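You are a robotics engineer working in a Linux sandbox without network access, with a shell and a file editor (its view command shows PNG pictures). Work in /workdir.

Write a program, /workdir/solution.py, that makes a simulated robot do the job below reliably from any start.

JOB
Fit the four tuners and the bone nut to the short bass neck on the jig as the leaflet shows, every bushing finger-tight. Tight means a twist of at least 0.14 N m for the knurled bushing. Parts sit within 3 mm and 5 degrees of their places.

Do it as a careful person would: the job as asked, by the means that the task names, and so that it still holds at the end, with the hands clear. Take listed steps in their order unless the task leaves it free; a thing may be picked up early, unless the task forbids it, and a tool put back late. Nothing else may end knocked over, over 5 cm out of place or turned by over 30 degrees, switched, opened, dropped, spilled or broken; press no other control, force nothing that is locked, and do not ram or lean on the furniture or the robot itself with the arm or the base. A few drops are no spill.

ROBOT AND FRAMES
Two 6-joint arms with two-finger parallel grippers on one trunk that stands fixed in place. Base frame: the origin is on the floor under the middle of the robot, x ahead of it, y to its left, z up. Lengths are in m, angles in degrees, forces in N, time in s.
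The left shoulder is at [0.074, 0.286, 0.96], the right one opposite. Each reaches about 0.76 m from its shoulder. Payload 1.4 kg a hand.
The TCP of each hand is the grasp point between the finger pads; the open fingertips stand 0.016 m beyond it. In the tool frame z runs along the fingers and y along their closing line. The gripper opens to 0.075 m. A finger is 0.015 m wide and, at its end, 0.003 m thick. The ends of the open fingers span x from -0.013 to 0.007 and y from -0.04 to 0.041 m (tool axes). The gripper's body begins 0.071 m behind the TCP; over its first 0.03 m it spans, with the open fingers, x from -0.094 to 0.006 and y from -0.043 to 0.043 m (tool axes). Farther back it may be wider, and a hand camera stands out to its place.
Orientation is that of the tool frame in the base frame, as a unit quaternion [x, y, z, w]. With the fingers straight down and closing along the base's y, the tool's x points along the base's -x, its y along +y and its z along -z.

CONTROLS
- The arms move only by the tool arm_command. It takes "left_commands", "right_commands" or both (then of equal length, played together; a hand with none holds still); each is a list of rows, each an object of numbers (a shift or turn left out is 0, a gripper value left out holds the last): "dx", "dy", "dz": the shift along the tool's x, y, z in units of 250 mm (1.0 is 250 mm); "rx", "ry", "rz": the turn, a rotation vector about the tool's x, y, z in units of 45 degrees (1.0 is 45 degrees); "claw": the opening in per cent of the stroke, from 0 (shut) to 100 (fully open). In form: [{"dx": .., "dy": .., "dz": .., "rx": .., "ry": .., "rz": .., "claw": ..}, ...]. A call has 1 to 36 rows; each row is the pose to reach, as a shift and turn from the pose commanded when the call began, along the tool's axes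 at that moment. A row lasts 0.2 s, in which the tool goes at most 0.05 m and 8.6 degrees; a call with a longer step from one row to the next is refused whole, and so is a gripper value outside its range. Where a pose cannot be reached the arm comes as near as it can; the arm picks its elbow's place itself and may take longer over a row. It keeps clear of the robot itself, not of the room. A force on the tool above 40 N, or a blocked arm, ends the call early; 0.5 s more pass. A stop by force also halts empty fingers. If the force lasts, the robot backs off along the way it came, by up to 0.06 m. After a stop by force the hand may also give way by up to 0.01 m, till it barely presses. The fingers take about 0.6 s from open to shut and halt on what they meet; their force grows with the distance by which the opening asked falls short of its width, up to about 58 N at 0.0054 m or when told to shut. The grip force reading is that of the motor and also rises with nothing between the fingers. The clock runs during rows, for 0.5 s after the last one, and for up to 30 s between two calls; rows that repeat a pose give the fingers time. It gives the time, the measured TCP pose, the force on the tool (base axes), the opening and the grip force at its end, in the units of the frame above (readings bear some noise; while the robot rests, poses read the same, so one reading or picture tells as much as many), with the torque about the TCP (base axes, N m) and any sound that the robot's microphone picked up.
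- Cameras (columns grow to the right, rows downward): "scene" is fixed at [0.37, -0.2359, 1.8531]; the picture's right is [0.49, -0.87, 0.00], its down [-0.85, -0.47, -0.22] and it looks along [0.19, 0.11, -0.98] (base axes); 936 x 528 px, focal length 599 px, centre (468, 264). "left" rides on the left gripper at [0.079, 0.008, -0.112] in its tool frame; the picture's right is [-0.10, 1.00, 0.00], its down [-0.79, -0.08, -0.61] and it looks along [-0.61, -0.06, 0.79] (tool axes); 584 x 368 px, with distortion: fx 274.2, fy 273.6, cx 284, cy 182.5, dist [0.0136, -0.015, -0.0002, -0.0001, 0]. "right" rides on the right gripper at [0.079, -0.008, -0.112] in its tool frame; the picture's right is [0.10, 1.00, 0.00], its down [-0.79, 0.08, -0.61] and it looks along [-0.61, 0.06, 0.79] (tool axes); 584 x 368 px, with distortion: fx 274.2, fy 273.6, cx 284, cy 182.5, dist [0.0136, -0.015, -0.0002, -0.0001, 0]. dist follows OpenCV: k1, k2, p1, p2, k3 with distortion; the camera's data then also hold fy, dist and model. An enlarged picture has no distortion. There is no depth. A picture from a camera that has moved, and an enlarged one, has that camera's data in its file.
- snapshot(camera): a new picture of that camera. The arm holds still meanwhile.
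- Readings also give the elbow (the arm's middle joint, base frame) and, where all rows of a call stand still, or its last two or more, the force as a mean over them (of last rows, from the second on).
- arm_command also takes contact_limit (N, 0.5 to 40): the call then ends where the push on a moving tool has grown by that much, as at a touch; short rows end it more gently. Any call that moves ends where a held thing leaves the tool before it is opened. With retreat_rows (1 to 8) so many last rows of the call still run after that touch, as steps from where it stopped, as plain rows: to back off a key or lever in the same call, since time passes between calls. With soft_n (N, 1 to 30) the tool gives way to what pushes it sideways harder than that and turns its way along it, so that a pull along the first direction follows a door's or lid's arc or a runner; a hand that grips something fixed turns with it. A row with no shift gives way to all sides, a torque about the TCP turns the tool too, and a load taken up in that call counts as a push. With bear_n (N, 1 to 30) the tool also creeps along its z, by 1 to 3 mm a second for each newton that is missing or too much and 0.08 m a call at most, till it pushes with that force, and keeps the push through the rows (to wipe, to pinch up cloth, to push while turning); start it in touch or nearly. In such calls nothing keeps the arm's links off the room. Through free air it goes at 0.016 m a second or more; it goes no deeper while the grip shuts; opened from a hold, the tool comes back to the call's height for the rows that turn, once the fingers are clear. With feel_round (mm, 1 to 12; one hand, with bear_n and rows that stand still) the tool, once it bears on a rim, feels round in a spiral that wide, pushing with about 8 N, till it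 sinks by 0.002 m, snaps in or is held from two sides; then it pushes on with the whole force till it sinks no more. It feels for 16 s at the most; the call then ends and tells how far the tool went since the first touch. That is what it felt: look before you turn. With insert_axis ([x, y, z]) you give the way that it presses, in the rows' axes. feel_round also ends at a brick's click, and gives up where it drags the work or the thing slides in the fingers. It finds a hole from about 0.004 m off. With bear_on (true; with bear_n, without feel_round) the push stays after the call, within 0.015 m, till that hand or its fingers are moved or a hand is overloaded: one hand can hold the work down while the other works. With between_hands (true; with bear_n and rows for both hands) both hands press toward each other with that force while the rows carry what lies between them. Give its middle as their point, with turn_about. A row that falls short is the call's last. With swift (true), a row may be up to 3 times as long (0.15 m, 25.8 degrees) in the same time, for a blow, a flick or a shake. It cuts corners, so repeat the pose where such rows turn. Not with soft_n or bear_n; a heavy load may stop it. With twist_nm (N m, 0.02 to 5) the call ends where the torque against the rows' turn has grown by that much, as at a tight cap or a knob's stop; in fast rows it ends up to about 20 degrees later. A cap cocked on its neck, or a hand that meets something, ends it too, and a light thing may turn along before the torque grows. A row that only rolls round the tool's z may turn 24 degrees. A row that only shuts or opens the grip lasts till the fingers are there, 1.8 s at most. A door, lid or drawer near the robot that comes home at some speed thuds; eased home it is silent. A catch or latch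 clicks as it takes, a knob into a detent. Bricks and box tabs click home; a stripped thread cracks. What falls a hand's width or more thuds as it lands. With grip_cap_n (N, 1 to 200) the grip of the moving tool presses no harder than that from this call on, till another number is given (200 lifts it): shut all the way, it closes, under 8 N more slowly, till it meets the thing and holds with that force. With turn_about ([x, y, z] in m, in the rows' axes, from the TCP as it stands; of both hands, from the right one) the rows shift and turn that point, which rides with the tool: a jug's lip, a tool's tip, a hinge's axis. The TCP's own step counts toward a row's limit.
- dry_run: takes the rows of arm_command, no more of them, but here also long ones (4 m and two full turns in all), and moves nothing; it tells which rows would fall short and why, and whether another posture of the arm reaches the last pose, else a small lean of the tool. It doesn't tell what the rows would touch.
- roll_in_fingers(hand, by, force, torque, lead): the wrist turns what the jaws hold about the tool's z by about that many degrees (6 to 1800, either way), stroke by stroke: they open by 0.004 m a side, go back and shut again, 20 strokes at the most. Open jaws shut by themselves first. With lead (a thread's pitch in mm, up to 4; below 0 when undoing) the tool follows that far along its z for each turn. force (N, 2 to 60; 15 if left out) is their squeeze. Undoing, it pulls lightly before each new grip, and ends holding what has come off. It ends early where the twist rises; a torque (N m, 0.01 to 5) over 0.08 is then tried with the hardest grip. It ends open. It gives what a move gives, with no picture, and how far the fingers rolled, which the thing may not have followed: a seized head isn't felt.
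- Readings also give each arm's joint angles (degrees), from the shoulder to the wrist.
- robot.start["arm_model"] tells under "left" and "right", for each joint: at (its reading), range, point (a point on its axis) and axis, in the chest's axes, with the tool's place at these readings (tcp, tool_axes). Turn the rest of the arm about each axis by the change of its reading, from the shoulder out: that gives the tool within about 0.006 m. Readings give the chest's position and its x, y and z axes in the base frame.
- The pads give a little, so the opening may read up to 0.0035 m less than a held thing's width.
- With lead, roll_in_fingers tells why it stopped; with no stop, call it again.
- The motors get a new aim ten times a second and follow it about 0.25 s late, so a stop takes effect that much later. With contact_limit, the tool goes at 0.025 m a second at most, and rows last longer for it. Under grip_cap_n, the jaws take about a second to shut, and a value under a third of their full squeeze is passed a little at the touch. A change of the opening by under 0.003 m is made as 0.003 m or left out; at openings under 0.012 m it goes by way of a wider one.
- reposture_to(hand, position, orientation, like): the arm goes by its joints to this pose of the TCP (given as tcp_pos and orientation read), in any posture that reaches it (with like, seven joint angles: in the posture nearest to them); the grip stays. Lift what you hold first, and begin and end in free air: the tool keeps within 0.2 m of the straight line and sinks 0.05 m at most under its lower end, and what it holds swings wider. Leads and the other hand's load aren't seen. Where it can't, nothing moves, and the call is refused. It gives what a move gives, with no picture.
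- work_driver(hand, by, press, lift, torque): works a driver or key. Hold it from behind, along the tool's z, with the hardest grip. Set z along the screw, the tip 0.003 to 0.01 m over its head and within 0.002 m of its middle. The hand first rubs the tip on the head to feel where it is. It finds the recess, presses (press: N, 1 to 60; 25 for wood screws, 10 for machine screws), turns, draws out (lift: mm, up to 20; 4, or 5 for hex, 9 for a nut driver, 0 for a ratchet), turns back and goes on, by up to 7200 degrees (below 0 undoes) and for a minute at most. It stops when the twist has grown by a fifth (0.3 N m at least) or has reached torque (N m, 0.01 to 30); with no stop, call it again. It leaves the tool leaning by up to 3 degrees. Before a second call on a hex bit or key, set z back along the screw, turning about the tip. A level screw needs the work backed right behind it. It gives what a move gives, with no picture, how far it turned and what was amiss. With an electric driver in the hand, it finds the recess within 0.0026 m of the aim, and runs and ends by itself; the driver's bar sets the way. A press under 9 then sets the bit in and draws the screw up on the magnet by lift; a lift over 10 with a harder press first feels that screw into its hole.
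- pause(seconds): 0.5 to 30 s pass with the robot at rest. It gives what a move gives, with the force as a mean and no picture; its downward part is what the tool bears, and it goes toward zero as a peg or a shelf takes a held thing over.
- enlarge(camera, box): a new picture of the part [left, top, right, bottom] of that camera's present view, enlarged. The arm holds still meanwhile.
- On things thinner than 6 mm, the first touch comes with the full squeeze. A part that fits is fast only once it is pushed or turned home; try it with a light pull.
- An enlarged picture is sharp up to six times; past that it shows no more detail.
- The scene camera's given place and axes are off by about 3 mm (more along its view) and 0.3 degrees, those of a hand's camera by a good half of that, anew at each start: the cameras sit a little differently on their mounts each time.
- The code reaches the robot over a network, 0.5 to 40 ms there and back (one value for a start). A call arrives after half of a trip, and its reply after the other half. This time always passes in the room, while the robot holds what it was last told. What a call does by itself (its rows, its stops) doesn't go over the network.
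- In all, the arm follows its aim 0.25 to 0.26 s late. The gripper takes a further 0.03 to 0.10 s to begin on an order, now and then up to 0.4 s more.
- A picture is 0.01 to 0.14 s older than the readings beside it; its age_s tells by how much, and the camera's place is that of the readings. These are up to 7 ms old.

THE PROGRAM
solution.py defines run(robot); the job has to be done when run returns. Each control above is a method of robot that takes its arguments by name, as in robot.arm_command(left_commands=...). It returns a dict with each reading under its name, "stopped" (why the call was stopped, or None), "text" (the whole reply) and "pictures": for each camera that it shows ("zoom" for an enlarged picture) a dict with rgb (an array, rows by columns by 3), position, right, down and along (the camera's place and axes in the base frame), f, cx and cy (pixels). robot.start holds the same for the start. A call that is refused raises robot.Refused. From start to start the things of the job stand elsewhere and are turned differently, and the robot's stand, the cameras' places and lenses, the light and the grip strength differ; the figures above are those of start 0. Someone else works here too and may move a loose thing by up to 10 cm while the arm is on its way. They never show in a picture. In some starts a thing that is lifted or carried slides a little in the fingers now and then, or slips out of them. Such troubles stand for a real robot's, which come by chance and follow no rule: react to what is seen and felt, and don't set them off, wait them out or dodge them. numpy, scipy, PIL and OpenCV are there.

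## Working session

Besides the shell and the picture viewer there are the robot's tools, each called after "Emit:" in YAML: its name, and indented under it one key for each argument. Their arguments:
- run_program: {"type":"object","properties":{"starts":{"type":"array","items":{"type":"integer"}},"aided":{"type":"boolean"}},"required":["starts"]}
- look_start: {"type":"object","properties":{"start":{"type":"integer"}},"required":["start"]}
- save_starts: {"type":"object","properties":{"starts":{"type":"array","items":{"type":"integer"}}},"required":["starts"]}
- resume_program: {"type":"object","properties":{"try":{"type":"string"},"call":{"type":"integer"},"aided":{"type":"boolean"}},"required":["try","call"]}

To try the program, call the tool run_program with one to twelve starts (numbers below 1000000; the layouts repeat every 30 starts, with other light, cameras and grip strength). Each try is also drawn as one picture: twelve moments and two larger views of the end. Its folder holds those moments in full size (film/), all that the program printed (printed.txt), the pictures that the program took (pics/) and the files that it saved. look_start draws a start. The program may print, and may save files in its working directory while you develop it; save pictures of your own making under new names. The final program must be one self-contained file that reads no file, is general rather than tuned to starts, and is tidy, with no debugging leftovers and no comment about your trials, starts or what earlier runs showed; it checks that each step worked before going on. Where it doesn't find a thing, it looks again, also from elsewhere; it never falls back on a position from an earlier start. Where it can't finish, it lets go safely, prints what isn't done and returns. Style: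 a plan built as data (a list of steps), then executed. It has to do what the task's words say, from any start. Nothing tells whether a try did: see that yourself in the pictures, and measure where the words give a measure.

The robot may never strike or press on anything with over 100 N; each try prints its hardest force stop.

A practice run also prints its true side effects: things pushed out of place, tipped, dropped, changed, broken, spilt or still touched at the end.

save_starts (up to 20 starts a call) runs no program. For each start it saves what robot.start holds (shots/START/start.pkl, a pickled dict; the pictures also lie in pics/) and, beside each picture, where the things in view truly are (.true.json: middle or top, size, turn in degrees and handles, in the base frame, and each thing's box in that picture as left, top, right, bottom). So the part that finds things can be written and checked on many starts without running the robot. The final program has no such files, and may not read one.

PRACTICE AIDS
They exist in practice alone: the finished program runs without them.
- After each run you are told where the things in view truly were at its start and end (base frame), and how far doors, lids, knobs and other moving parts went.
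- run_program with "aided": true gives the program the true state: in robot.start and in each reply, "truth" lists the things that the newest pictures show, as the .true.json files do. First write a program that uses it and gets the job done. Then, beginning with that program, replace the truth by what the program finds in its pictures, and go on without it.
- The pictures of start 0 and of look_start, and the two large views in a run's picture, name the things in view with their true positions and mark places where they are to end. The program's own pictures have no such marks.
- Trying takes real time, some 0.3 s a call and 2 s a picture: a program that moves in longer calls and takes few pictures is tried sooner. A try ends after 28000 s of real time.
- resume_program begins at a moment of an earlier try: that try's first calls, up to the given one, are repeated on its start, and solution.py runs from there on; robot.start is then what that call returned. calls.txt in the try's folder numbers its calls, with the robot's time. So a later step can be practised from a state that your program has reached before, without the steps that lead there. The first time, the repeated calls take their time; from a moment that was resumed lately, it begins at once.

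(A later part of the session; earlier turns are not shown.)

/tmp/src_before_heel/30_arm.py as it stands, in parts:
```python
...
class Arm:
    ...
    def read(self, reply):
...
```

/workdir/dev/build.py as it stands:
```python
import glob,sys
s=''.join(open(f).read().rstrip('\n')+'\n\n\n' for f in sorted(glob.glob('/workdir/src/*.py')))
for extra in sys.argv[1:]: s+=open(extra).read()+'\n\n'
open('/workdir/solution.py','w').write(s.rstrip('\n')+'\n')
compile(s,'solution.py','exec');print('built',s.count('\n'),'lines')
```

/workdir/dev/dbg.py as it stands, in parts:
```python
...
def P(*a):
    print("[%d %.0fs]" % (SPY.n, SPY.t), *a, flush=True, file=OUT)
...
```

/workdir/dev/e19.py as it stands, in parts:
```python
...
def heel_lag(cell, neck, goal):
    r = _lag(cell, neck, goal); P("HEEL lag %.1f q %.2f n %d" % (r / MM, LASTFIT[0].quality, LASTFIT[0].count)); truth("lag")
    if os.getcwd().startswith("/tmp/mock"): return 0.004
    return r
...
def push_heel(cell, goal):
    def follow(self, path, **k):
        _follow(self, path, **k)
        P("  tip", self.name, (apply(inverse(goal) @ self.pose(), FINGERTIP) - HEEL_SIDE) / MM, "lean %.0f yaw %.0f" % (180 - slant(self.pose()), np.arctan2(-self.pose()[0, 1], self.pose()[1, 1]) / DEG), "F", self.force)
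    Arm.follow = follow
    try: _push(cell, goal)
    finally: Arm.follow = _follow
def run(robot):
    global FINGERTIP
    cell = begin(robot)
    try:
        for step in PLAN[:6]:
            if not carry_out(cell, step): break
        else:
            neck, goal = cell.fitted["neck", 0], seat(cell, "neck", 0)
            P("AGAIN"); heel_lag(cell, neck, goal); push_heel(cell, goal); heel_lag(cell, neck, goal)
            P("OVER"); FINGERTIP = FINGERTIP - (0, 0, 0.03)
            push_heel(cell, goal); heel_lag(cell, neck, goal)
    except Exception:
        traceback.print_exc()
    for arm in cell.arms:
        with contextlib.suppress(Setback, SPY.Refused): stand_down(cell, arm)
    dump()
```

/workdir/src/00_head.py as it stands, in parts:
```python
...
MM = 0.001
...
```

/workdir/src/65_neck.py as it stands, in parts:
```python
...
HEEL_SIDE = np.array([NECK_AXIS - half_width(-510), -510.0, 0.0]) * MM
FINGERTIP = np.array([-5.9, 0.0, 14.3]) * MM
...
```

```bash
cd /workdir && python - <<'E'
s=open('dev/e19.py').read()
s=s.replace('''    global FINGERTIP
''','''    global FINGERTIP, HEEL_SIDE
''')
s=s.replace('''            push_heel(cell, goal); heel_lag(cell, neck, goal)
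    except''','''            push_heel(cell, goal); heel_lag(cell, neck, goal)
            P("HEAD"); keep, HEEL_SIDE = HEEL_SIDE, np.array([-46.3, -15, -1]) * MM; cell.arms.reverse()
            try: push_heel(cell, goal)
            finally: HEEL_SIDE = keep; cell.arms.reverse()
            heel_lag(cell, neck, goal)
    except''')
s=s.replace('P("OVER"); FINGERTIP = FINGERTIP - (0, 0, 0.03)','P("OVER"); FINGERTIP = FINGERTIP - (0, 0, 0.015)')
open('dev/e19.py','w').write(s)
E
python dev/build.py dev/dbg.py dev/e19.py;  python dev/mock.py 3 2>&1 | sed -n '/HEAD/,$p' | head -30
```

```text
built 2337 lines
[107 185s] HEAD
[108 191s]   tip right [-672.  -988.9  208.7] lean 14 yaw -120 F [ 0.2 -0.8  0.3]
[109 197s]   tip left [-30.4   2.3  57.9] lean 45 yaw 1 F [-1.2  0.3 -0.6]
[110 198s]   tip left [-30.5   2.2  26.9] lean 44 yaw 1 F [-1.2  0.3 -0.6]
[111 199s]   tip left [-22.    0.   26.9] lean 44 yaw 0 F [-1.2  0.3 -0.6]
[112 200s]   tip left [-20.1   0.5  27. ] lean 44 yaw 0 F [-1.2  0.3 -0.6]
[113 201s]   tip left [-17.9  -0.3  27.1] lean 44 yaw 0 F [-1.2  0.3 -0.6]
[114 202s]   tip left [-16.    0.2  27.1] lean 44 yaw 0 F [-1.2  0.3 -0.6]
[115 204s]   tip left [-14.  -0.  27.] lean 44 yaw 0 F [-1.2  0.3 -0.6]
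[116 205s]   tip left [-12.1   0.4  27. ] lean 44 yaw 0 F [-1.2  0.3 -0.6]
[117 206s]   tip left [-9.9 -0.3 27.1] lean 44 yaw 0 F [-1.2  0.3 -0.6]
[118 207s]   tip left [-8.1  0.6 27. ] lean 44 yaw 0 F [-1.2  0.3 -0.6]
[119 208s]   tip left [-6.  -0.1 27. ] lean 44 yaw 0 F [-1.2  0.3 -0.6]
[120 209s]   tip left [-4.   0.3 27. ] lean 44 yaw 0 F [-1.2  0.3 -0.6]
[121 210s]   tip left [-2.   0.1 27. ] lean 44 yaw 0 F [-1.2  0.3 -0.6]
[122 211s]   tip left [-0.1  0.4 27. ] lean 44 yaw 0 F [-1.2  0.3 -0.6]
[123 213s]   tip left [-13.8  -1.   40.5] lean 44 yaw 0 F [-1.2  0.3 -0.6]
[124 214s]   tip left [-14.2  -1.   70.5] lean 45 yaw 0 F [-1.2  0.3 -0.6]
[124 214s] HEEL lag 4.0 q 1.00 n 1
[126 216s]  fingers 55.8 -> 55.8  0 N
mock 3 sim 225 s, cpu 16 s
```

Emit:
run_program:
  starts: [210,211,212,213,216,218,219,222,223,224,226,228]
  aided: true

```text
start 210: the program ran to its end; ended at 462 s after 277 calls; force stops 0; side effects: none; picture: runs/048_start210/film.png
truly, at the start (base frame, m): short bass neck middle [0.579, -0.139, 0.755], turned -90.0 degrees; bone nut middle [0.526, -0.572, 0.745], turned -102.0 degrees; bass tuner middle [0.454, 0.005, 0.766], turned 114.0 degrees; washer middle [0.49, -0.126, 0.756], turned -88.0 degrees; bass tuner middle [0.495, 0.109, 0.766], turned -177.0 degrees; washer middle [0.492, -0.174, 0.756], turned -88.0 degrees; bass tuner middle [0.509, 0.226, 0.766], turned 55.0 degrees; washer middle [0.494, -0.222, 0.756], turned -88.0 degrees; bass tuner middle [0.422, -0.12, 0.766], turned 171.0 degrees; washer middle [0.496, -0.27, 0.756], turned -88.0 degrees; knurled bushing middle [0.61, -0.56, 0.744], turned -7.0 degrees; knurled bushing middle [0.426, -0.438, 0.744], turned -102.0 degrees;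 knurled bushing middle [0.515, -0.404, 0.744], turned 174.0 degrees; knurled bushing middle [0.585, -0.491, 0.744], turned -39.0 degrees; valve middle [0.568, -0.695, 0.793], turned -90.0 degrees; washer rest middle [0.494, -0.226, 0.747], turned -88.0 degrees
truly, at the end (base frame, m): short bass neck middle [0.694, -0.098, 0.779], turned -90.0 degrees; bone nut middle [0.526, -0.572, 0.745], turned -102.0 degrees; bass tuner middle [0.731, 0.075, 0.784], turned -90.0 degrees; washer middle [0.49, -0.126, 0.756], turned -88.0 degrees; bass tuner middle [0.73, 0.12, 0.784], turned -90.0 degrees; washer middle [0.492, -0.174, 0.756], turned -88.0 degrees; bass tuner middle [0.73, 0.165, 0.784], turned -90.0 degrees; washer middle [0.494, -0.222, 0.756], turned -88.0 degrees; bass tuner middle [0.731, 0.03, 0.784], turned -90.0 degrees; washer middle [0.496, -0.27, 0.756], turned -88.0 degrees; knurled bushing middle [0.61, -0.56, 0.744], turned -7.0 degrees; knurled bushing middle [0.426, -0.438, 0.744], turned -102.0 degrees; knurled bushing middle [0.515, -0.404, 0.744], turned 174.0 degrees; knurled bushing middle [0.585, -0.491, 0.744], turned -39.0 degrees

start 211: the program ran to its end; ended at 418 s after 276 calls; force stops 0; side effects: none; picture: runs/048_start211/film.png
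truly, at the start (base frame, m): short bass neck middle [0.529, 0.241, 0.754], turned -92.0 degrees; bone nut middle [0.488, -0.161, 0.745], turned 88.0 degrees; bass tuner middle [0.425, 0.506, 0.766], turned 176.0 degrees; washer middle [0.435, 0.116, 0.756], turned -90.0 degrees; bass tuner middle [0.426, 0.393, 0.766], turned -111.0 degrees; washer middle [0.436, 0.068, 0.756], turned -90.0 degrees; bass tuner middle [0.42, 0.318, 0.766], turned -69.0 degrees; washer middle [0.436, 0.02, 0.756], turned -90.0 degrees; bass tuner middle [0.416, 0.21, 0.766], turned 90.0 degrees; washer middle [0.436, -0.028, 0.756], turned -90.0 degrees; knurled bushing middle [0.407, -0.254, 0.744], turned 35.0 degrees; knurled bushing middle [0.504, -0.098, 0.744], turned -122.0 degrees; knurled bushing middle [0.375, -0.091, 0.744], turned 75.0 degrees; knurled bushing middle [0.642, -0.244, 0.744], turned 43.0 degrees; valve middle [0.518, -0.445, 0.793], turned -90.0 degrees; valve holder middle [0.518, -0.445, 0.751], turned -90.0 degrees
truly, at the end (base frame, m): short bass neck middle [0.645, 0.151, 0.779], turned -90.0 degrees; bone nut middle [0.488, -0.161, 0.745], turned 88.0 degrees; bass tuner middle [0.681, 0.28, 0.784], turned -90.0 degrees; washer middle [0.435, 0.116, 0.756], turned -90.0 degrees; bass tuner middle [0.68, 0.415, 0.784], turned -90.0 degrees; washer middle [0.436, 0.068, 0.756], turned -90.0 degrees; bass tuner middle [0.68, 0.37, 0.784], turned -90.0 degrees; washer middle [0.436, 0.02, 0.756], turned -90.0 degrees; bass tuner middle [0.68, 0.325, 0.784], turned -90.0 degrees; washer middle [0.436, -0.028, 0.756], turned -90.0 degrees; knurled bushing middle [0.407, -0.254, 0.744], turned 35.0 degrees; knurled bushing middle [0.504, -0.098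, 0.744], turned -122.0 degrees; knurled bushing middle [0.375, -0.091, 0.744], turned 75.0 degrees; knurled bushing middle [0.642, -0.244, 0.744], turned 43.0 degrees

start 212: the program ran to its end; ended at 493 s after 344 calls; force stops 0; side effects: none; picture: runs/048_start212/film.png
truly, at the start (base frame, m): short bass neck middle [0.534, 0.123, 0.755], turned -89.0 degrees; bone nut middle [0.6, -0.05, 0.745], turned -180.0 degrees; bass tuner middle [0.473, 0.485, 0.766], turned -54.0 degrees; washer middle [0.414, 0.114, 0.756], turned -90.0 degrees; bass tuner middle [0.405, 0.31, 0.766], turned -96.0 degrees; washer middle [0.414, 0.066, 0.756], turned -90.0 degrees; bass tuner middle [0.397, 0.424, 0.766], turned 1.0 degrees; washer middle [0.414, 0.018, 0.756], turned -90.0 degrees; bass tuner middle [0.4, 0.224, 0.766], turned 32.0 degrees; washer middle [0.415, -0.03, 0.756], turned -90.0 degrees; knurled bushing middle [0.576, -0.315, 0.744], turned -23.0 degrees; knurled bushing middle [0.496, -0.332, 0.744], turned 77.0 degrees; knurled bushing middle [0.559, -0.259, 0.744], turned -2.0 degrees; knurled bushing middle [0.414, -0.182, 0.744], turned 65.0 degrees; washer rest middle [0.414, 0.014, 0.747], turned -90.0 degrees
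truly, at the end (base frame, m): short bass neck middle [0.644, 0.101, 0.779], turned -90.0 degrees; bone nut middle [0.6, -0.05, 0.745], turned -180.0 degrees; bass tuner middle [0.68, 0.365, 0.784], turned -90.0 degrees; washer middle [0.414, 0.114, 0.756], turned -90.0 degrees; bass tuner middle [0.68, 0.275, 0.784], turned -90.0 degrees; washer middle [0.414, 0.066, 0.756], turned -90.0 degrees; bass tuner middle [0.681, 0.23, 0.784], turned -90.0 degrees; washer middle [0.414, 0.018, 0.756], turned -90.0 degrees; bass tuner middle [0.68, 0.32, 0.784], turned -90.0 degrees; washer middle [0.415, -0.03, 0.756], turned -90.0 degrees; knurled bushing middle [0.576, -0.315, 0.744], turned -23.0 degrees; knurled bushing middle [0.496, -0.332, 0.744], turned 77.0 degrees; knurled bushing middle [0.559, -0.259, 0.744], turned -2.0 degrees; knurled bushing middle [0.414, -0.182, 0.744], turned 65.0 degrees
tuner 3 in its pocket: something keeps the tuner from its place
the neck over the posts: the left arm was stopped: stopped in row 6 (left hand): the held thing left the tool; the commanded pose is now the measured one

start 213: the program ran to its end; ended at 399 s after 271 calls; force stops 0; side effects: none; picture: runs/048_start213/film.png
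truly, at the start (base frame, m): short bass neck middle [0.486, 0.145, 0.755], turned -89.0 degrees; bone nut middle [0.534, -0.233, 0.745], turned -115.0 degrees; bass tuner middle [0.45, 0.533, 0.766], turned -88.0 degrees; washer middle [0.396, 0.119, 0.756], turned -91.0 degrees; bass tuner middle [0.379, 0.414, 0.766], turned -98.0 degrees; washer middle [0.395, 0.071, 0.756], turned -91.0 degrees; bass tuner middle [0.357, 0.351, 0.766], turned -81.0 degrees; washer middle [0.395, 0.023, 0.756], turned -91.0 degrees; bass tuner middle [0.38, 0.229, 0.766], turned -90.0 degrees; washer middle [0.394, -0.025, 0.756], turned -91.0 degrees; knurled bushing middle [0.327, -0.041, 0.744], turned 102.0 degrees; knurled bushing middle [0.354, -0.174, 0.744], turned -150.0 degrees; knurled bushing middle [0.416, -0.195, 0.744], turned -103.0 degrees; knurled bushing middle [0.541, -0.297, 0.744], turned -40.0 degrees; valve middle [0.468, -0.445, 0.793], turned -90.0 degrees; valve holder middle [0.468, -0.445, 0.751], turned -90.0 degrees
truly, at the end (base frame, m): short bass neck middle [0.594, 0.152, 0.779], turned -90.0 degrees; bone nut middle [0.534, -0.233, 0.745], turned -115.0 degrees; bass tuner middle [0.63, 0.415, 0.784], turned -90.0 degrees; washer middle [0.396, 0.119, 0.756], turned -91.0 degrees; bass tuner middle [0.63, 0.37, 0.784], turned -90.0 degrees; washer middle [0.395, 0.071, 0.756], turned -91.0 degrees; bass tuner middle [0.631, 0.28, 0.784], turned -90.0 degrees; washer middle [0.395, 0.023, 0.756], turned -91.0 degrees; bass tuner middle [0.631, 0.325, 0.784], turned -90.0 degrees; washer middle [0.394, -0.025, 0.756], turned -91.0 degrees; knurled bushing middle [0.327, -0.041, 0.744], turned 102.0 degrees; knurled bushing middle [0.354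, -0.174, 0.744], turned -150.0 degrees; knurled bushing middle [0.416, -0.195, 0.744], turned -103.0 degrees; knurled bushing middle [0.541, -0.297, 0.744], turned -40.0 degrees
tuner 4 in its pocket: the tuner is not where it was

start 216: the program ran to its end; ended at 618 s after 338 calls; force stops 0; side effects: new tuner is still touched; picture: runs/048_start216/film.png
truly, at the start (base frame, m): short bass neck middle [0.592, 0.145, 0.755], turned -93.0 degrees; bone nut middle [0.454, -0.192, 0.745], turned -130.0 degrees; bass tuner middle [0.479, 0.485, 0.766], turned 66.0 degrees; washer middle [0.5, 0.064, 0.756], turned -92.0 degrees; bass tuner middle [0.473, 0.155, 0.766], turned 86.0 degrees; washer middle [0.499, 0.016, 0.756], turned -92.0 degrees; bass tuner middle [0.467, 0.328, 0.766], turned 11.0 degrees; washer middle [0.497, -0.032, 0.756], turned -92.0 degrees; bass tuner middle [0.475, 0.23, 0.766], turned 72.0 degrees; washer middle [0.496, -0.08, 0.756], turned -92.0 degrees; knurled bushing middle [0.643, -0.269, 0.744], turned 72.0 degrees; knurled bushing middle [0.502, -0.205, 0.744], turned -109.0 degrees; knurled bushing middle [0.51, -0.27, 0.744], turned -140.0 degrees; knurled bushing middle [0.552, -0.234, 0.744], turned 179.0 degrees; washer rest middle [0.497, -0.036, 0.747], turned -92.0 degrees; valve middle [0.568, -0.495, 0.793], turned -90.0 degrees
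truly, at the end (base frame, m): short bass neck middle [0.592, 0.145, 0.755], turned -93.0 degrees; bone nut middle [0.454, -0.192, 0.745], turned -130.0 degrees; bass tuner middle [0.73, 0.365, 0.784], turned -90.0 degrees; washer middle [0.5, 0.064, 0.756], turned -92.0 degrees; bass tuner middle [0.513, 0.159, 0.766], turned -85.0 degrees; washer middle [0.499, 0.016, 0.756], turned -92.0 degrees; bass tuner middle [0.765, 0.262, 0.798], turned -85.0 degrees; washer middle [0.497, -0.032, 0.756], turned -92.0 degrees; bass tuner middle [0.73, 0.32, 0.784], turned -90.0 degrees; washer middle [0.496, -0.08, 0.756], turned -92.0 degrees; knurled bushing middle [0.643, -0.269, 0.744], turned 72.0 degrees; knurled bushing middle [0.502, -0.205, 0.744], turned -109.0 degrees; knurled bushing middle [0.51, -0.27, 0.744], turned -140.0 degrees; knurled bushing middle [0.552, -0.234, 0.744], turned 179.0 degrees; tuner leaflet middle [0.909, 0.153, 0.873], turned -88.0 degrees; washer rest middle [0.497, -0.036, 0.747], turned -92.0 degrees
tuner 3 in its pocket: the tuner does not go into its place
tuner 3 in its pocket: the left arm was stopped: stopped in row 5 (left hand): the held thing left the tool; the commanded pose is now the measured one
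tuner 3 in its pocket: something keeps the tuner from its place
tuner 3 in its pocket: the left arm has no clear way
tuner 3 in its pocket: the left arm has no clear way
tuner 3 in its pocket: the left arm has no clear way

start 218: the program ran to its end; ended at 407 s after 272 calls; force stops 0; side effects: none; picture: runs/048_start218/film.png
truly, at the start (base frame, m): short bass neck middle [0.588, 0.102, 0.755], turned -90.0 degrees; bone nut middle [0.561, -0.253, 0.745], turned -69.0 degrees; bass tuner middle [0.55, 0.497, 0.766], turned -119.0 degrees; washer middle [0.507, 0.106, 0.756], turned -95.0 degrees; bass tuner middle [0.46, 0.212, 0.766], turned -142.0 degrees; washer middle [0.503, 0.058, 0.756], turned -95.0 degrees; bass tuner middle [0.433, 0.458, 0.766], turned 131.0 degrees; washer middle [0.499, 0.01, 0.756], turned -95.0 degrees; bass tuner middle [0.525, 0.209, 0.766], turned 1.0 degrees; washer middle [0.495, -0.038, 0.756], turned -95.0 degrees; knurled bushing middle [0.505, -0.164, 0.744], turned -55.0 degrees; knurled bushing middle [0.425, 0.034, 0.744], turned -169.0 degrees; knurled bushing middle [0.54, -0.356, 0.744], turned -58.0 degrees; knurled bushing middle [0.43, -0.177, 0.744], turned 160.0 degrees; washer rest middle [0.499, 0.006, 0.747], turned -95.0 degrees; valve middle [0.568, -0.495, 0.793], turned -90.0 degrees
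truly, at the end (base frame, m): short bass neck middle [0.694, 0.102, 0.779], turned -90.0 degrees; bone nut middle [0.561, -0.253, 0.745], turned -69.0 degrees; bass tuner middle [0.73, 0.365, 0.784], turned -90.0 degrees; washer middle [0.507, 0.106, 0.756], turned -95.0 degrees; bass tuner middle [0.731, 0.275, 0.784], turned -90.0 degrees; washer middle [0.503, 0.058, 0.756], turned -95.0 degrees; bass tuner middle [0.731, 0.23, 0.784], turned -90.0 degrees; washer middle [0.499, 0.01, 0.756], turned -95.0 degrees; bass tuner middle [0.73, 0.32, 0.784], turned -90.0 degrees; washer middle [0.495, -0.038, 0.756], turned -95.0 degrees; knurled bushing middle [0.505, -0.164, 0.744], turned -55.0 degrees; knurled bushing middle [0.425, 0.034, 0.744], turned -169.0 degrees; knurled bushing middle [0.54, -0.356, 0.744], turned -58.0 degrees; knurled bushing middle [0.43, -0.177, 0.744], turned 160.0 degrees

start 219: the program ran to its end; ended at 439 s after 273 calls; force stops 0; side effects: none; picture: runs/048_start219/film.png
truly, at the start (base frame, m): short bass neck middle [0.588, 0.002, 0.755], turned -90.0 degrees; bone nut middle [0.524, -0.106, 0.745], turned -13.0 degrees; bass tuner middle [0.48, 0.217, 0.766], turned 96.0 degrees; washer middle [0.483, -0.01, 0.756], turned -90.0 degrees; bass tuner middle [0.488, 0.343, 0.766], turned 116.0 degrees; washer middle [0.483, -0.058, 0.756], turned -90.0 degrees; bass tuner middle [0.489, 0.16, 0.766], turned -76.0 degrees; washer middle [0.483, -0.106, 0.756], turned -90.0 degrees; bass tuner middle [0.49, 0.054, 0.766], turned -105.0 degrees; washer middle [0.483, -0.154, 0.756], turned -90.0 degrees; knurled bushing middle [0.538, -0.474, 0.744], turned 174.0 degrees; knurled bushing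 middle [0.564, -0.333, 0.744], turned 167.0 degrees; knurled bushing middle [0.429, -0.234, 0.744], turned -103.0 degrees; knurled bushing middle [0.517, -0.333, 0.744], turned -31.0 degrees; washer rest middle [0.483, -0.11, 0.747], turned -90.0 degrees
truly, at the end (base frame, m): short bass neck middle [0.694, 0.002, 0.779], turned -90.0 degrees; bone nut middle [0.524, -0.106, 0.745], turned -13.0 degrees; bass tuner middle [0.73, 0.265, 0.784], turned -90.0 degrees; washer middle [0.483, -0.01, 0.756], turned -90.0 degrees; bass tuner middle [0.73, 0.22, 0.784], turned -90.0 degrees; washer middle [0.483, -0.058, 0.756], turned -90.0 degrees; bass tuner middle [0.731, 0.175, 0.784], turned -90.0 degrees; washer middle [0.483, -0.106, 0.756], turned -90.0 degrees; bass tuner middle [0.731, 0.13, 0.784], turned -90.0 degrees; washer middle [0.483, -0.154, 0.756], turned -90.0 degrees; knurled bushing middle [0.538, -0.474, 0.744], turned 174.0 degrees; knurled bushing middle [0.564, -0.333, 0.744], turned 167.0 degrees; knurled bushing middle [0.429, -0.234, 0.744], turned -103.0 degrees; knurled bushing middle [0.517, -0.333, 0.744], turned -31.0 degrees

start 222: the program ran to its end; ended at 363 s after 242 calls; force stops 0; side effects: none; picture: runs/048_start222/film.png
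truly, at the start (base frame, m): short bass neck middle [0.589, 0.145, 0.755], turned -88.0 degrees; bone nut middle [0.514, -0.293, 0.745], turned -123.0 degrees; bass tuner middle [0.549, 0.526, 0.766], turned -157.0 degrees; washer middle [0.474, 0.149, 0.756], turned -94.0 degrees; bass tuner middle [0.428, 0.339, 0.766], turned -168.0 degrees; washer middle [0.471, 0.101, 0.756], turned -94.0 degrees; bass tuner middle [0.495, 0.392, 0.766], turned -7.0 degrees; washer middle [0.467, 0.053, 0.756], turned -94.0 degrees; bass tuner middle [0.493, 0.231, 0.766], turned 171.0 degrees; washer middle [0.464, 0.005, 0.756], turned -94.0 degrees; knurled bushing middle [0.546, -0.216, 0.744], turned 134.0 degrees; knurled bushing middle [0.475, -0.178, 0.744], turned 27.0 degrees; knurled bushing middle [0.494, -0.118, 0.744], turned 111.0 degrees; knurled bushing middle [0.691, -0.194, 0.744], turned -137.0 degrees; valve middle [0.568, -0.445, 0.793], turned -90.0 degrees; valve holder middle [0.568, -0.445, 0.751], turned -90.0 degrees
truly, at the end (base frame, m): short bass neck middle [0.694, 0.152, 0.779], turned -90.0 degrees; bone nut middle [0.514, -0.293, 0.745], turned -123.0 degrees; bass tuner middle [0.73, 0.415, 0.784], turned -90.0 degrees; washer middle [0.474, 0.149, 0.756], turned -94.0 degrees; bass tuner middle [0.731, 0.28, 0.784], turned -90.0 degrees; washer middle [0.471, 0.101, 0.756], turned -94.0 degrees; bass tuner middle [0.731, 0.37, 0.784], turned -90.0 degrees; washer middle [0.467, 0.053, 0.756], turned -94.0 degrees; bass tuner middle [0.731, 0.325, 0.784], turned -90.0 degrees; washer middle [0.464, 0.005, 0.756], turned -94.0 degrees; knurled bushing middle [0.546, -0.216, 0.744], turned 134.0 degrees; knurled bushing middle [0.475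, -0.178, 0.744], turned 27.0 degrees; knurled bushing middle [0.494, -0.118, 0.744], turned 111.0 degrees; knurled bushing middle [0.691, -0.194, 0.744], turned -137.0 degrees

start 223: the program ran to its end; ended at 345 s after 230 calls; force stops 0; side effects: none; picture: runs/048_start223/film.png
truly, at the start (base frame, m): short bass neck middle [0.498, 0.206, 0.755], turned -88.0 degrees; bone nut middle [0.409, -0.168, 0.745], turned 166.0 degrees; bass tuner middle [0.37, 0.394, 0.766], turned 56.0 degrees; washer middle [0.402, 0.135, 0.756], turned -96.0 degrees; bass tuner middle [0.391, 0.279, 0.766], turned -79.0 degrees; washer middle [0.397, 0.087, 0.756], turned -96.0 degrees; bass tuner middle [0.347, 0.484, 0.766], turned -3.0 degrees; washer middle [0.391, 0.04, 0.756], turned -96.0 degrees; bass tuner middle [0.37, 0.212, 0.766], turned 91.0 degrees; washer middle [0.386, -0.008, 0.756], turned -96.0 degrees; knurled bushing middle [0.357, -0.125, 0.744], turned 8.0 degrees; knurled bushing middle [0.394, -0.327, 0.744], turned -167.0 degrees; knurled bushing middle [0.369, -0.226, 0.744], turned -6.0 degrees; knurled bushing middle [0.558, -0.334, 0.744], turned 50.0 degrees; valve middle [0.468, -0.495, 0.793], turned -90.0 degrees; valve holder middle [0.468, -0.495, 0.751], turned -90.0 degrees
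truly, at the end (base frame, m): short bass neck middle [0.594, 0.102, 0.779], turned -90.0 degrees; bone nut middle [0.409, -0.168, 0.745], turned 166.0 degrees; bass tuner middle [0.63, 0.365, 0.784], turned -90.0 degrees; washer middle [0.402, 0.135, 0.756], turned -96.0 degrees; bass tuner middle [0.63, 0.32, 0.784], turned -90.0 degrees; washer middle [0.397, 0.087, 0.756], turned -96.0 degrees; bass tuner middle [0.631, 0.23, 0.784], turned -90.0 degrees; washer middle [0.391, 0.04, 0.756], turned -96.0 degrees; bass tuner middle [0.631, 0.275, 0.784], turned -90.0 degrees; washer middle [0.386, -0.008, 0.756], turned -96.0 degrees; knurled bushing middle [0.357, -0.125, 0.744], turned 8.0 degrees; knurled bushing middle [0.394, -0.327, 0.744], turned -167.0 degrees; knurled bushing middle [0.369, -0.226, 0.744], turned -6.0 degrees; knurled bushing middle [0.558, -0.334, 0.744], turned 50.0 degrees

start 224: the program ran to its end; ended at 341 s after 234 calls; force stops 0; side effects: none; picture: runs/048_start224/film.png
truly, at the start (base frame, m): short bass neck middle [0.548, 0.134, 0.755], turned -89.0 degrees; bone nut middle [0.371, -0.074, 0.745], turned 118.0 degrees; bass tuner middle [0.424, 0.435, 0.766], turned -54.0 degrees; washer middle [0.429, 0.102, 0.756], turned -88.0 degrees; bass tuner middle [0.44, 0.353, 0.766], turned -111.0 degrees; washer middle [0.431, 0.054, 0.756], turned -88.0 degrees; bass tuner middle [0.415, 0.295, 0.766], turned -94.0 degrees; washer middle [0.432, 0.006, 0.756], turned -88.0 degrees; bass tuner middle [0.407, 0.186, 0.766], turned 140.0 degrees; washer middle [0.434, -0.041, 0.756], turned -88.0 degrees; knurled bushing middle [0.523, -0.315, 0.744], turned 120.0 degrees; knurled bushing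 middle [0.38, -0.321, 0.744], turned -125.0 degrees; knurled bushing middle [0.424, -0.227, 0.744], turned 64.0 degrees; knurled bushing middle [0.481, -0.163, 0.744], turned 74.0 degrees; valve middle [0.518, -0.495, 0.793], turned -90.0 degrees; valve holder middle [0.518, -0.495, 0.751], turned -90.0 degrees
truly, at the end (base frame, m): short bass neck middle [0.644, 0.102, 0.779], turned -90.0 degrees; bone nut middle [0.371, -0.074, 0.745], turned 118.0 degrees; bass tuner middle [0.681, 0.23, 0.784], turned -90.0 degrees; washer middle [0.429, 0.102, 0.756], turned -88.0 degrees; bass tuner middle [0.68, 0.365, 0.784], turned -90.0 degrees; washer middle [0.431, 0.054, 0.756], turned -88.0 degrees; bass tuner middle [0.68, 0.32, 0.784], turned -90.0 degrees; washer middle [0.432, 0.006, 0.756], turned -88.0 degrees; bass tuner middle [0.681, 0.275, 0.784], turned -90.0 degrees; washer middle [0.434, -0.041, 0.756], turned -88.0 degrees; knurled bushing middle [0.523, -0.315, 0.744], turned 120.0 degrees; knurled bushing middle [0.38, -0.321, 0.744], turned -125.0 degrees; knurled bushing middle [0.424, -0.227, 0.744], turned 64.0 degrees; knurled bushing middle [0.481, -0.163, 0.744], turned 74.0 degrees

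start 226: the program ran to its end; ended at 364 s after 240 calls; force stops 0; side effects: none; picture: runs/048_start226/film.png
truly, at the start (base frame, m): short bass neck middle [0.485, 0.21, 0.755], turned -91.0 degrees; bone nut middle [0.39, -0.137, 0.745], turned -83.0 degrees; bass tuner middle [0.391, 0.48, 0.766], turned -81.0 degrees; washer middle [0.347, 0.214, 0.756], turned -90.0 degrees; bass tuner middle [0.383, 0.428, 0.766], turned -94.0 degrees; washer middle [0.347, 0.166, 0.756], turned -90.0 degrees; bass tuner middle [0.389, 0.576, 0.766], turned 101.0 degrees; washer middle [0.346, 0.118, 0.756], turned -90.0 degrees; bass tuner middle [0.356, 0.346, 0.766], turned 20.0 degrees; washer middle [0.346, 0.07, 0.756], turned -90.0 degrees; knurled bushing middle [0.376, -0.227, 0.744], turned 30.0 degrees; knurled bushing middle [0.399, -0.077, 0.744], turned 130.0 degrees; knurled bushing middle [0.528, -0.19, 0.744], turned -3.0 degrees; knurled bushing middle [0.493, -0.139, 0.744], turned 62.0 degrees; valve middle [0.468, -0.395, 0.793], turned -90.0 degrees; valve holder middle [0.468, -0.395, 0.751], turned -90.0 degrees
truly, at the end (base frame, m): short bass neck middle [0.594, 0.201, 0.779], turned -90.0 degrees; bone nut middle [0.39, -0.137, 0.745], turned -83.0 degrees; bass tuner middle [0.63, 0.42, 0.784], turned -91.0 degrees; washer middle [0.347, 0.214, 0.756], turned -90.0 degrees; bass tuner middle [0.631, 0.33, 0.784], turned -90.0 degrees; washer middle [0.347, 0.166, 0.756], turned -90.0 degrees; bass tuner middle [0.63, 0.465, 0.784], turned -90.0 degrees; washer middle [0.346, 0.118, 0.756], turned -90.0 degrees; bass tuner middle [0.63, 0.375, 0.784], turned -90.0 degrees; washer middle [0.346, 0.07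, 0.756], turned -90.0 degrees; knurled bushing middle [0.376, -0.227, 0.744], turned 30.0 degrees; knurled bushing middle [0.399, -0.077, 0.744], turned 130.0 degrees; knurled bushing middle [0.528, -0.19, 0.744], turned -3.0 degrees; knurled bushing middle [0.493, -0.139, 0.744], turned 62.0 degrees

start 228: the program ran to its end; ended at 396 s after 262 calls; force stops 0; side effects: none; picture: runs/048_start228/film.png
truly, at the start (base frame, m): short bass neck middle [0.59, 0.067, 0.755], turned -93.0 degrees; bone nut middle [0.683, -0.324, 0.745], turned 129.0 degrees; bass tuner middle [0.598, 0.403, 0.766], turned -105.0 degrees; washer middle [0.492, 0.018, 0.756], turned -95.0 degrees; bass tuner middle [0.458, 0.328, 0.766], turned 25.0 degrees; washer middle [0.488, -0.029, 0.756], turned -95.0 degrees; bass tuner middle [0.484, 0.224, 0.766], turned -103.0 degrees; washer middle [0.483, -0.077, 0.756], turned -95.0 degrees; bass tuner middle [0.468, 0.146, 0.766], turned -11.0 degrees; washer middle [0.479, -0.125, 0.756], turned -95.0 degrees; knurled bushing middle [0.418, -0.173, 0.744], turned 93.0 degrees; knurled bushing middle [0.517, -0.399, 0.744], turned -76.0 degrees; knurled bushing middle [0.447, -0.295, 0.744], turned -24.0 degrees; knurled bushing middle [0.547, -0.318, 0.744], turned -155.0 degrees; washer rest middle [0.483, -0.081, 0.747], turned -95.0 degrees
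truly, at the end (base frame, m): short bass neck middle [0.694, 0.052, 0.779], turned -90.0 degrees; bone nut middle [0.683, -0.324, 0.745], turned 129.0 degrees; bass tuner middle [0.73, 0.315, 0.784], turned -90.0 degrees; washer middle [0.492, 0.018, 0.756], turned -95.0 degrees; bass tuner middle [0.73, 0.27, 0.784], turned -90.0 degrees; washer middle [0.488, -0.029, 0.756], turned -95.0 degrees; bass tuner middle [0.731, 0.225, 0.784], turned -90.0 degrees; washer middle [0.483, -0.077, 0.756], turned -95.0 degrees; bass tuner middle [0.731, 0.18, 0.784], turned -90.0 degrees; washer middle [0.479, -0.125, 0.756], turned -95.0 degrees; knurled bushing middle [0.418, -0.173, 0.744], turned 93.0 degrees; knurled bushing middle [0.517, -0.399, 0.744], turned -76.0 degrees; knurled bushing middle [0.447, -0.295, 0.744], turned -24.0 degrees; knurled bushing middle [0.547, -0.318, 0.744], turned -155.0 degrees
the neck over the posts: the left arm was stopped: stopped in row 7 (left hand): the held thing left the tool; the commanded pose is now the measured one
```

```bash
cd /workdir; for d in runs/048_*; do echo "== ${d: -3}"; grep "HEEL\|TRUE\|AGAIN\|OVER$\|HEAD$\|accept neck" $d/log.txt | sed -E 's/^\[[0-9]+ [0-9]+s\] //' | awk '/^HEEL/{printf "%s ",$0;next}{print}' | cut -c1-190; done
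```

```text
== 210
 accept neck [ 1.3  0.7  0.   0.  -0.  -0.9] True
HEEL lag 6.6 q 0.88 n 607 TRUE lag [([0.69, -0.098, 0.779], 0)] [(0, 0.73, 0.784), (0, 0.73, 0.784), (0, 0.731, 0.784), (0, 0.729, 0.784)]
HEEL lag -2.6 q 0.84 n 602 TRUE lag [([0.694, -0.098, 0.779], 0)] [(0, 0.73, 0.784), (0, 0.73, 0.784), (0, 0.73, 0.784), (0, 0.73, 0.784)]
AGAIN
HEEL lag -2.6 q 0.84 n 602 TRUE lag [([0.694, -0.098, 0.779], 0)] [(0, 0.73, 0.784), (0, 0.73, 0.784), (0, 0.73, 0.784), (0, 0.73, 0.784)]
HEEL lag -2.6 q 0.84 n 602 TRUE lag [([0.694, -0.098, 0.779], 0)] [(0, 0.73, 0.784), (0, 0.73, 0.784), (0, 0.73, 0.784), (0, 0.73, 0.784)]
OVER
HEEL lag -7.3 q 0.87 n 595 TRUE lag [([0.696, -0.098, 0.779], 0)] [(0, 0.73, 0.784), (0, 0.73, 0.784), (0, 0.729, 0.784), (0, 0.731, 0.784)]
HEAD
HEEL lag -1.8 q 0.82 n 605 TRUE lag [([0.694, -0.098, 0.779], 0)] [(0, 0.731, 0.784), (0, 0.73, 0.784), (0, 0.73, 0.784), (0, 0.731, 0.784)]
== 211
 accept neck [ 0.1  0.1  0.  -0.  -0.  -0.6] True
HEEL lag 3.2 q 0.88 n 582 TRUE lag [([0.641, 0.151, 0.779], 0)] [(0, 0.679, 0.784), (0, 0.68, 0.784), (0, 0.68, 0.784), (0, 0.68, 0.784)]
HEEL lag -2.4 q 0.88 n 585 TRUE lag [([0.644, 0.151, 0.779], 0)] [(0, 0.68, 0.784), (0, 0.68, 0.784), (0, 0.68, 0.784), (0, 0.68, 0.784)]
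AGAIN
HEEL lag -2.4 q 0.89 n 585 TRUE lag [([0.644, 0.151, 0.779], 0)] [(0, 0.68, 0.784), (0, 0.68, 0.784), (0, 0.68, 0.784), (0, 0.68, 0.784)]
HEEL lag -2.4 q 0.88 n 585 TRUE lag [([0.644, 0.151, 0.779], 0)] [(0, 0.68, 0.784), (0, 0.68, 0.784), (0, 0.68, 0.784), (0, 0.68, 0.784)]
OVER
HEEL lag -7.4 q 0.89 n 587 TRUE lag [([0.646, 0.151, 0.779], 0)] [(0, 0.681, 0.784), (0, 0.679, 0.784), (0, 0.68, 0.784), (0, 0.68, 0.784)]
HEAD
HEEL lag -2.9 q 0.87 n 583 TRUE lag [([0.645, 0.151, 0.779], 0)] [(0, 0.681, 0.784), (0, 0.68, 0.784), (0, 0.68, 0.784), (0, 0.68, 0.784)]
== 212
 accept neck [ 0.9  0.2  0.  -0.  -0.  -0. ] True
HEEL lag -1.5 q 0.90 n 611 TRUE lag [([0.644, 0.101, 0.779], 0)] [(0, 0.68, 0.784), (0, 0.68, 0.784), (0, 0.68, 0.784), (0, 0.68, 0.784)]
AGAIN
HEEL lag -1.5 q 0.90 n 611 TRUE lag [([0.644, 0.101, 0.779], 0)] [(0, 0.68, 0.784), (0, 0.68, 0.784), (0, 0.68, 0.784), (0, 0.68, 0.784)]
HEEL lag -1.5 q 0.90 n 611 TRUE lag [([0.644, 0.101, 0.779], 0)] [(0, 0.68, 0.784), (0, 0.68, 0.784), (0, 0.68, 0.784), (0, 0.68, 0.784)]
OVER
HEEL lag -7.1 q 0.93 n 594 TRUE lag [([0.646, 0.101, 0.779], 0)] [(0, 0.679, 0.784), (0, 0.68, 0.784), (0, 0.681, 0.784), (0, 0.68, 0.784)]
HEAD
HEEL lag -1.9 q 0.90 n 610 TRUE lag [([0.644, 0.101, 0.779], 0)] [(0, 0.68, 0.784), (0, 0.68, 0.784), (0, 0.681, 0.784), (0, 0.68, 0.784)]
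== 213
 accept neck [ 0.5  0.8  0.   0.  -0.  -0.4] True
HEEL lag 3.1 q 0.93 n 575 TRUE lag [([0.592, 0.152, 0.779], 0)] [(0, 0.63, 0.784), (0, 0.63, 0.784), (0, 0.63, 0.784), (0, 0.63, 0.784)]
HEEL lag -3.6 q 0.93 n 566 TRUE lag [([0.595, 0.152, 0.779], 0)] [(0, 0.63, 0.784), (0, 0.63, 0.784), (0, 0.63, 0.784), (0, 0.63, 0.784)]
AGAIN
HEEL lag -3.6 q 0.93 n 566 TRUE lag [([0.595, 0.152, 0.779], 0)] [(0, 0.63, 0.784), (0, 0.63, 0.784), (0, 0.63, 0.784), (0, 0.63, 0.784)]
HEEL lag -3.8 q 0.93 n 566 TRUE lag [([0.595, 0.152, 0.779], 0)] [(0, 0.63, 0.784), (0, 0.63, 0.784), (0, 0.63, 0.784), (0, 0.63, 0.784)]
OVER
HEEL lag -7.0 q 0.94 n 558 TRUE lag [([0.596, 0.151, 0.779], 0)] [(0, 0.629, 0.784), (0, 0.63, 0.784), (0, 0.631, 0.784), (0, 0.63, 0.784)]
HEAD
HEEL lag -1.6 q 0.92 n 568 TRUE lag [([0.594, 0.152, 0.779], 0)] [(0, 0.63, 0.784), (0, 0.63, 0.784), (0, 0.631, 0.784), (0, 0.631, 0.784)]
== 216
== 218
 accept neck [ 1.2  1.2  0.  -0.  -0.  -0.8] True
HEEL lag 6.5 q 0.90 n 588 TRUE lag [([0.69, 0.102, 0.779], 0)] [(0, 0.731, 0.784), (0, 0.73, 0.784), (0, 0.729, 0.784), (0, 0.73, 0.784)]
HEEL lag 0.3 q 0.89 n 561 TRUE lag [([0.693, 0.102, 0.779], 0)] [(0, 0.73, 0.784), (0, 0.73, 0.784), (0, 0.73, 0.784), (0, 0.73, 0.784)]
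AGAIN
HEEL lag 0.3 q 0.89 n 561 TRUE lag [([0.693, 0.102, 0.779], 0)] [(0, 0.73, 0.784), (0, 0.73, 0.784), (0, 0.73, 0.784), (0, 0.73, 0.784)]
HEEL lag -1.3 q 0.89 n 552 TRUE lag [([0.694, 0.102, 0.779], 0)] [(0, 0.73, 0.784), (0, 0.73, 0.784), (0, 0.73, 0.784), (0, 0.73, 0.784)]
OVER
HEEL lag -7.2 q 0.91 n 522 TRUE lag [([0.696, 0.102, 0.779], 0)] [(0, 0.729, 0.784), (0, 0.73, 0.784), (0, 0.731, 0.784), (0, 0.73, 0.784)]
HEAD
HEEL lag -1.7 q 0.87 n 550 TRUE lag [([0.694, 0.102, 0.779], 0)] [(0, 0.73, 0.784), (0, 0.731, 0.784), (0, 0.731, 0.784), (0, 0.73, 0.784)]
== 219
 accept neck [ 0.9  1.2  0.  -0.  -0.  -0.5] True
HEEL lag 3.5 q 0.92 n 595 TRUE lag [([0.692, 0.002, 0.779], 0)] [(0, 0.73, 0.784), (0, 0.73, 0.784), (0, 0.73, 0.784), (0, 0.73, 0.784)]
HEEL lag -1.9 q 0.91 n 594 TRUE lag [([0.694, 0.002, 0.779], 0)] [(0, 0.73, 0.784), (0, 0.73, 0.784), (0, 0.73, 0.784), (0, 0.73, 0.784)]
AGAIN
HEEL lag -1.9 q 0.91 n 594 TRUE lag [([0.694, 0.002, 0.779], 0)] [(0, 0.73, 0.784), (0, 0.73, 0.784), (0, 0.73, 0.784), (0, 0.73, 0.784)]
HEEL lag -1.9 q 0.91 n 594 TRUE lag [([0.694, 0.002, 0.779], 0)] [(0, 0.73, 0.784), (0, 0.73, 0.784), (0, 0.73, 0.784), (0, 0.73, 0.784)]
OVER
HEEL lag -7.2 q 0.92 n 593 TRUE lag [([0.696, 0.002, 0.779], 0)] [(0, 0.729, 0.784), (0, 0.73, 0.784), (0, 0.73, 0.784), (0, 0.731, 0.784)]
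HEAD
HEEL lag -1.6 q 0.90 n 594 TRUE lag [([0.694, 0.002, 0.779], 0)] [(0, 0.73, 0.784), (0, 0.73, 0.784), (0, 0.731, 0.784), (0, 0.731, 0.784)]
== 222
 accept neck [ 0.3  1.6  0.  -0.  -0.  -0.4] True
HEEL lag 4.0 q 0.91 n 440 TRUE lag [([0.691, 0.152, 0.779], 0)] [(0, 0.73, 0.784), (0, 0.73, 0.784), (0, 0.73, 0.784), (0, 0.73, 0.784)]
HEEL lag -4.3 q 0.90 n 435 TRUE lag [([0.695, 0.152, 0.779], 0)] [(0, 0.73, 0.784), (0, 0.731, 0.784), (0, 0.73, 0.784), (0, 0.73, 0.784)]
AGAIN
HEEL lag -4.3 q 0.91 n 435 TRUE lag [([0.695, 0.152, 0.779], 0)] [(0, 0.73, 0.784), (0, 0.731, 0.784), (0, 0.73, 0.784), (0, 0.73, 0.784)]
HEEL lag -4.3 q 0.91 n 435 TRUE lag [([0.695, 0.152, 0.779], 0)] [(0, 0.73, 0.784), (0, 0.731, 0.784), (0, 0.73, 0.784), (0, 0.73, 0.784)]
OVER
HEEL lag -7.1 q 0.91 n 432 TRUE lag [([0.696, 0.152, 0.779], 0)] [(0, 0.729, 0.784), (0, 0.731, 0.784), (0, 0.73, 0.784), (0, 0.73, 0.784)]
HEAD
HEEL lag -1.4 q 0.90 n 437 TRUE lag [([0.694, 0.152, 0.779], 0)] [(0, 0.73, 0.784), (0, 0.731, 0.784), (0, 0.731, 0.784), (0, 0.731, 0.784)]
== 223
 accept neck [-0.3  1.6  0.  -0.  -0.  -0. ] True
HEEL lag 1.4 q 0.91 n 472 TRUE lag [([0.592, 0.102, 0.779], 0)] [(0, 0.63, 0.784), (0, 0.63, 0.784), (0, 0.63, 0.784), (0, 0.63, 0.784)]
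AGAIN
HEEL lag 1.4 q 0.92 n 473 TRUE lag [([0.592, 0.102, 0.779], 0)] [(0, 0.63, 0.784), (0, 0.63, 0.784), (0, 0.63, 0.784), (0, 0.63, 0.784)]
HEEL lag 1.2 q 0.92 n 472 TRUE lag [([0.592, 0.102, 0.779], 0)] [(0, 0.63, 0.784), (0, 0.63, 0.784), (0, 0.63, 0.784), (0, 0.63, 0.784)]
OVER
HEEL lag -7.3 q 0.93 n 460 TRUE lag [([0.596, 0.102, 0.779], 0)] [(0, 0.629, 0.784), (0, 0.63, 0.784), (0, 0.631, 0.784), (0, 0.63, 0.784)]
HEAD
HEEL lag -1.4 q 0.93 n 470 TRUE lag [([0.594, 0.102, 0.779], 0)] [(0, 0.63, 0.784), (0, 0.63, 0.784), (0, 0.631, 0.784), (0, 0.631, 0.784)]
== 224
 accept neck [ 0.6  0.5  0.   0.  -0.  -0.4] True
HEEL lag 2.3 q 0.86 n 574 TRUE lag [([0.642, 0.102, 0.779], 0)] [(0, 0.68, 0.784), (0, 0.68, 0.784), (0, 0.68, 0.784), (0, 0.68, 0.784)]
AGAIN
HEEL lag 2.3 q 0.86 n 574 TRUE lag [([0.642, 0.102, 0.779], 0)] [(0, 0.68, 0.784), (0, 0.68, 0.784), (0, 0.68, 0.784), (0, 0.68, 0.784)]
HEEL lag 0.3 q 0.85 n 574 TRUE lag [([0.643, 0.102, 0.779], 0)] [(0, 0.68, 0.784), (0, 0.68, 0.784), (0, 0.68, 0.784), (0, 0.68, 0.784)]
OVER
HEEL lag -7.4 q 0.84 n 579 TRUE lag [([0.646, 0.102, 0.779], 0)] [(0, 0.681, 0.784), (0, 0.679, 0.784), (0, 0.68, 0.784), (0, 0.68, 0.784)]
HEAD
HEEL lag -1.7 q 0.78 n 575 TRUE lag [([0.644, 0.102, 0.779], 0)] [(0, 0.681, 0.784), (0, 0.68, 0.784), (0, 0.68, 0.784), (0, 0.681, 0.784)]
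== 226
 accept neck [-0.2  0.4  0.  -0.  -0.  -0.2] True
HEEL lag 1.7 q 0.89 n 606 TRUE lag [([0.592, 0.202, 0.779], 0)] [(0, 0.63, 0.784), (0, 0.63, 0.784), (0, 0.63, 0.784), (0, 0.63, 0.784)]
AGAIN
HEEL lag 1.7 q 0.89 n 606 TRUE lag [([0.592, 0.202, 0.779], 0)] [(0, 0.63, 0.784), (0, 0.63, 0.784), (0, 0.63, 0.784), (0, 0.63, 0.784)]
HEEL lag -1.4 q 0.90 n 605 TRUE lag [([0.594, 0.201, 0.779], 0)] [(0, 0.63, 0.784), (0, 0.63, 0.784), (0, 0.63, 0.784), (0, 0.63, 0.784)]
OVER
HEEL lag -7.0 q 0.89 n 604 TRUE lag [([0.596, 0.201, 0.779], 0)] [(0, 0.63, 0.784), (0, 0.631, 0.784), (0, 0.629, 0.784), (0, 0.63, 0.784)]
HEAD
HEEL lag -1.9 q 0.89 n 605 TRUE lag [([0.594, 0.201, 0.779], 0)] [(0, 0.63, 0.784), (0, 0.631, 0.784), (0, 0.63, 0.784), (0, 0.63, 0.784)]
== 228
 accept neck [ 0.8  1.6  0.  -0.  -0.  -0.5] True
HEEL lag 4.1 q 0.94 n 456 TRUE lag [([0.691, 0.052, 0.779], 0)] [(0, 0.73, 0.784), (0, 0.73, 0.784), (0, 0.73, 0.784), (0, 0.73, 0.784)]
HEEL lag -3.9 q 0.94 n 451 TRUE lag [([0.695, 0.052, 0.779], 0)] [(0, 0.73, 0.784), (0, 0.73, 0.784), (0, 0.73, 0.784), (0, 0.731, 0.784)]
AGAIN
HEEL lag -3.9 q 0.94 n 451 TRUE lag [([0.695, 0.052, 0.779], 0)] [(0, 0.73, 0.784), (0, 0.73, 0.784), (0, 0.73, 0.784), (0, 0.731, 0.784)]
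HEEL lag -3.9 q 0.94 n 451 TRUE lag [([0.695, 0.052, 0.779], 0)] [(0, 0.73, 0.784), (0, 0.73, 0.784), (0, 0.73, 0.784), (0, 0.731, 0.784)]
OVER
HEEL lag -7.1 q 0.94 n 449 TRUE lag [([0.696, 0.052, 0.779], 0)] [(0, 0.729, 0.784), (0, 0.73, 0.784), (0, 0.73, 0.784), (0, 0.731, 0.784)]
HEAD
HEEL lag -1.6 q 0.94 n 453 TRUE lag [([0.694, 0.052, 0.779], 0)] [(0, 0.73, 0.784), (0, 0.73, 0.784), (0, 0.731, 0.784), (0, 0.731, 0.784)]
```

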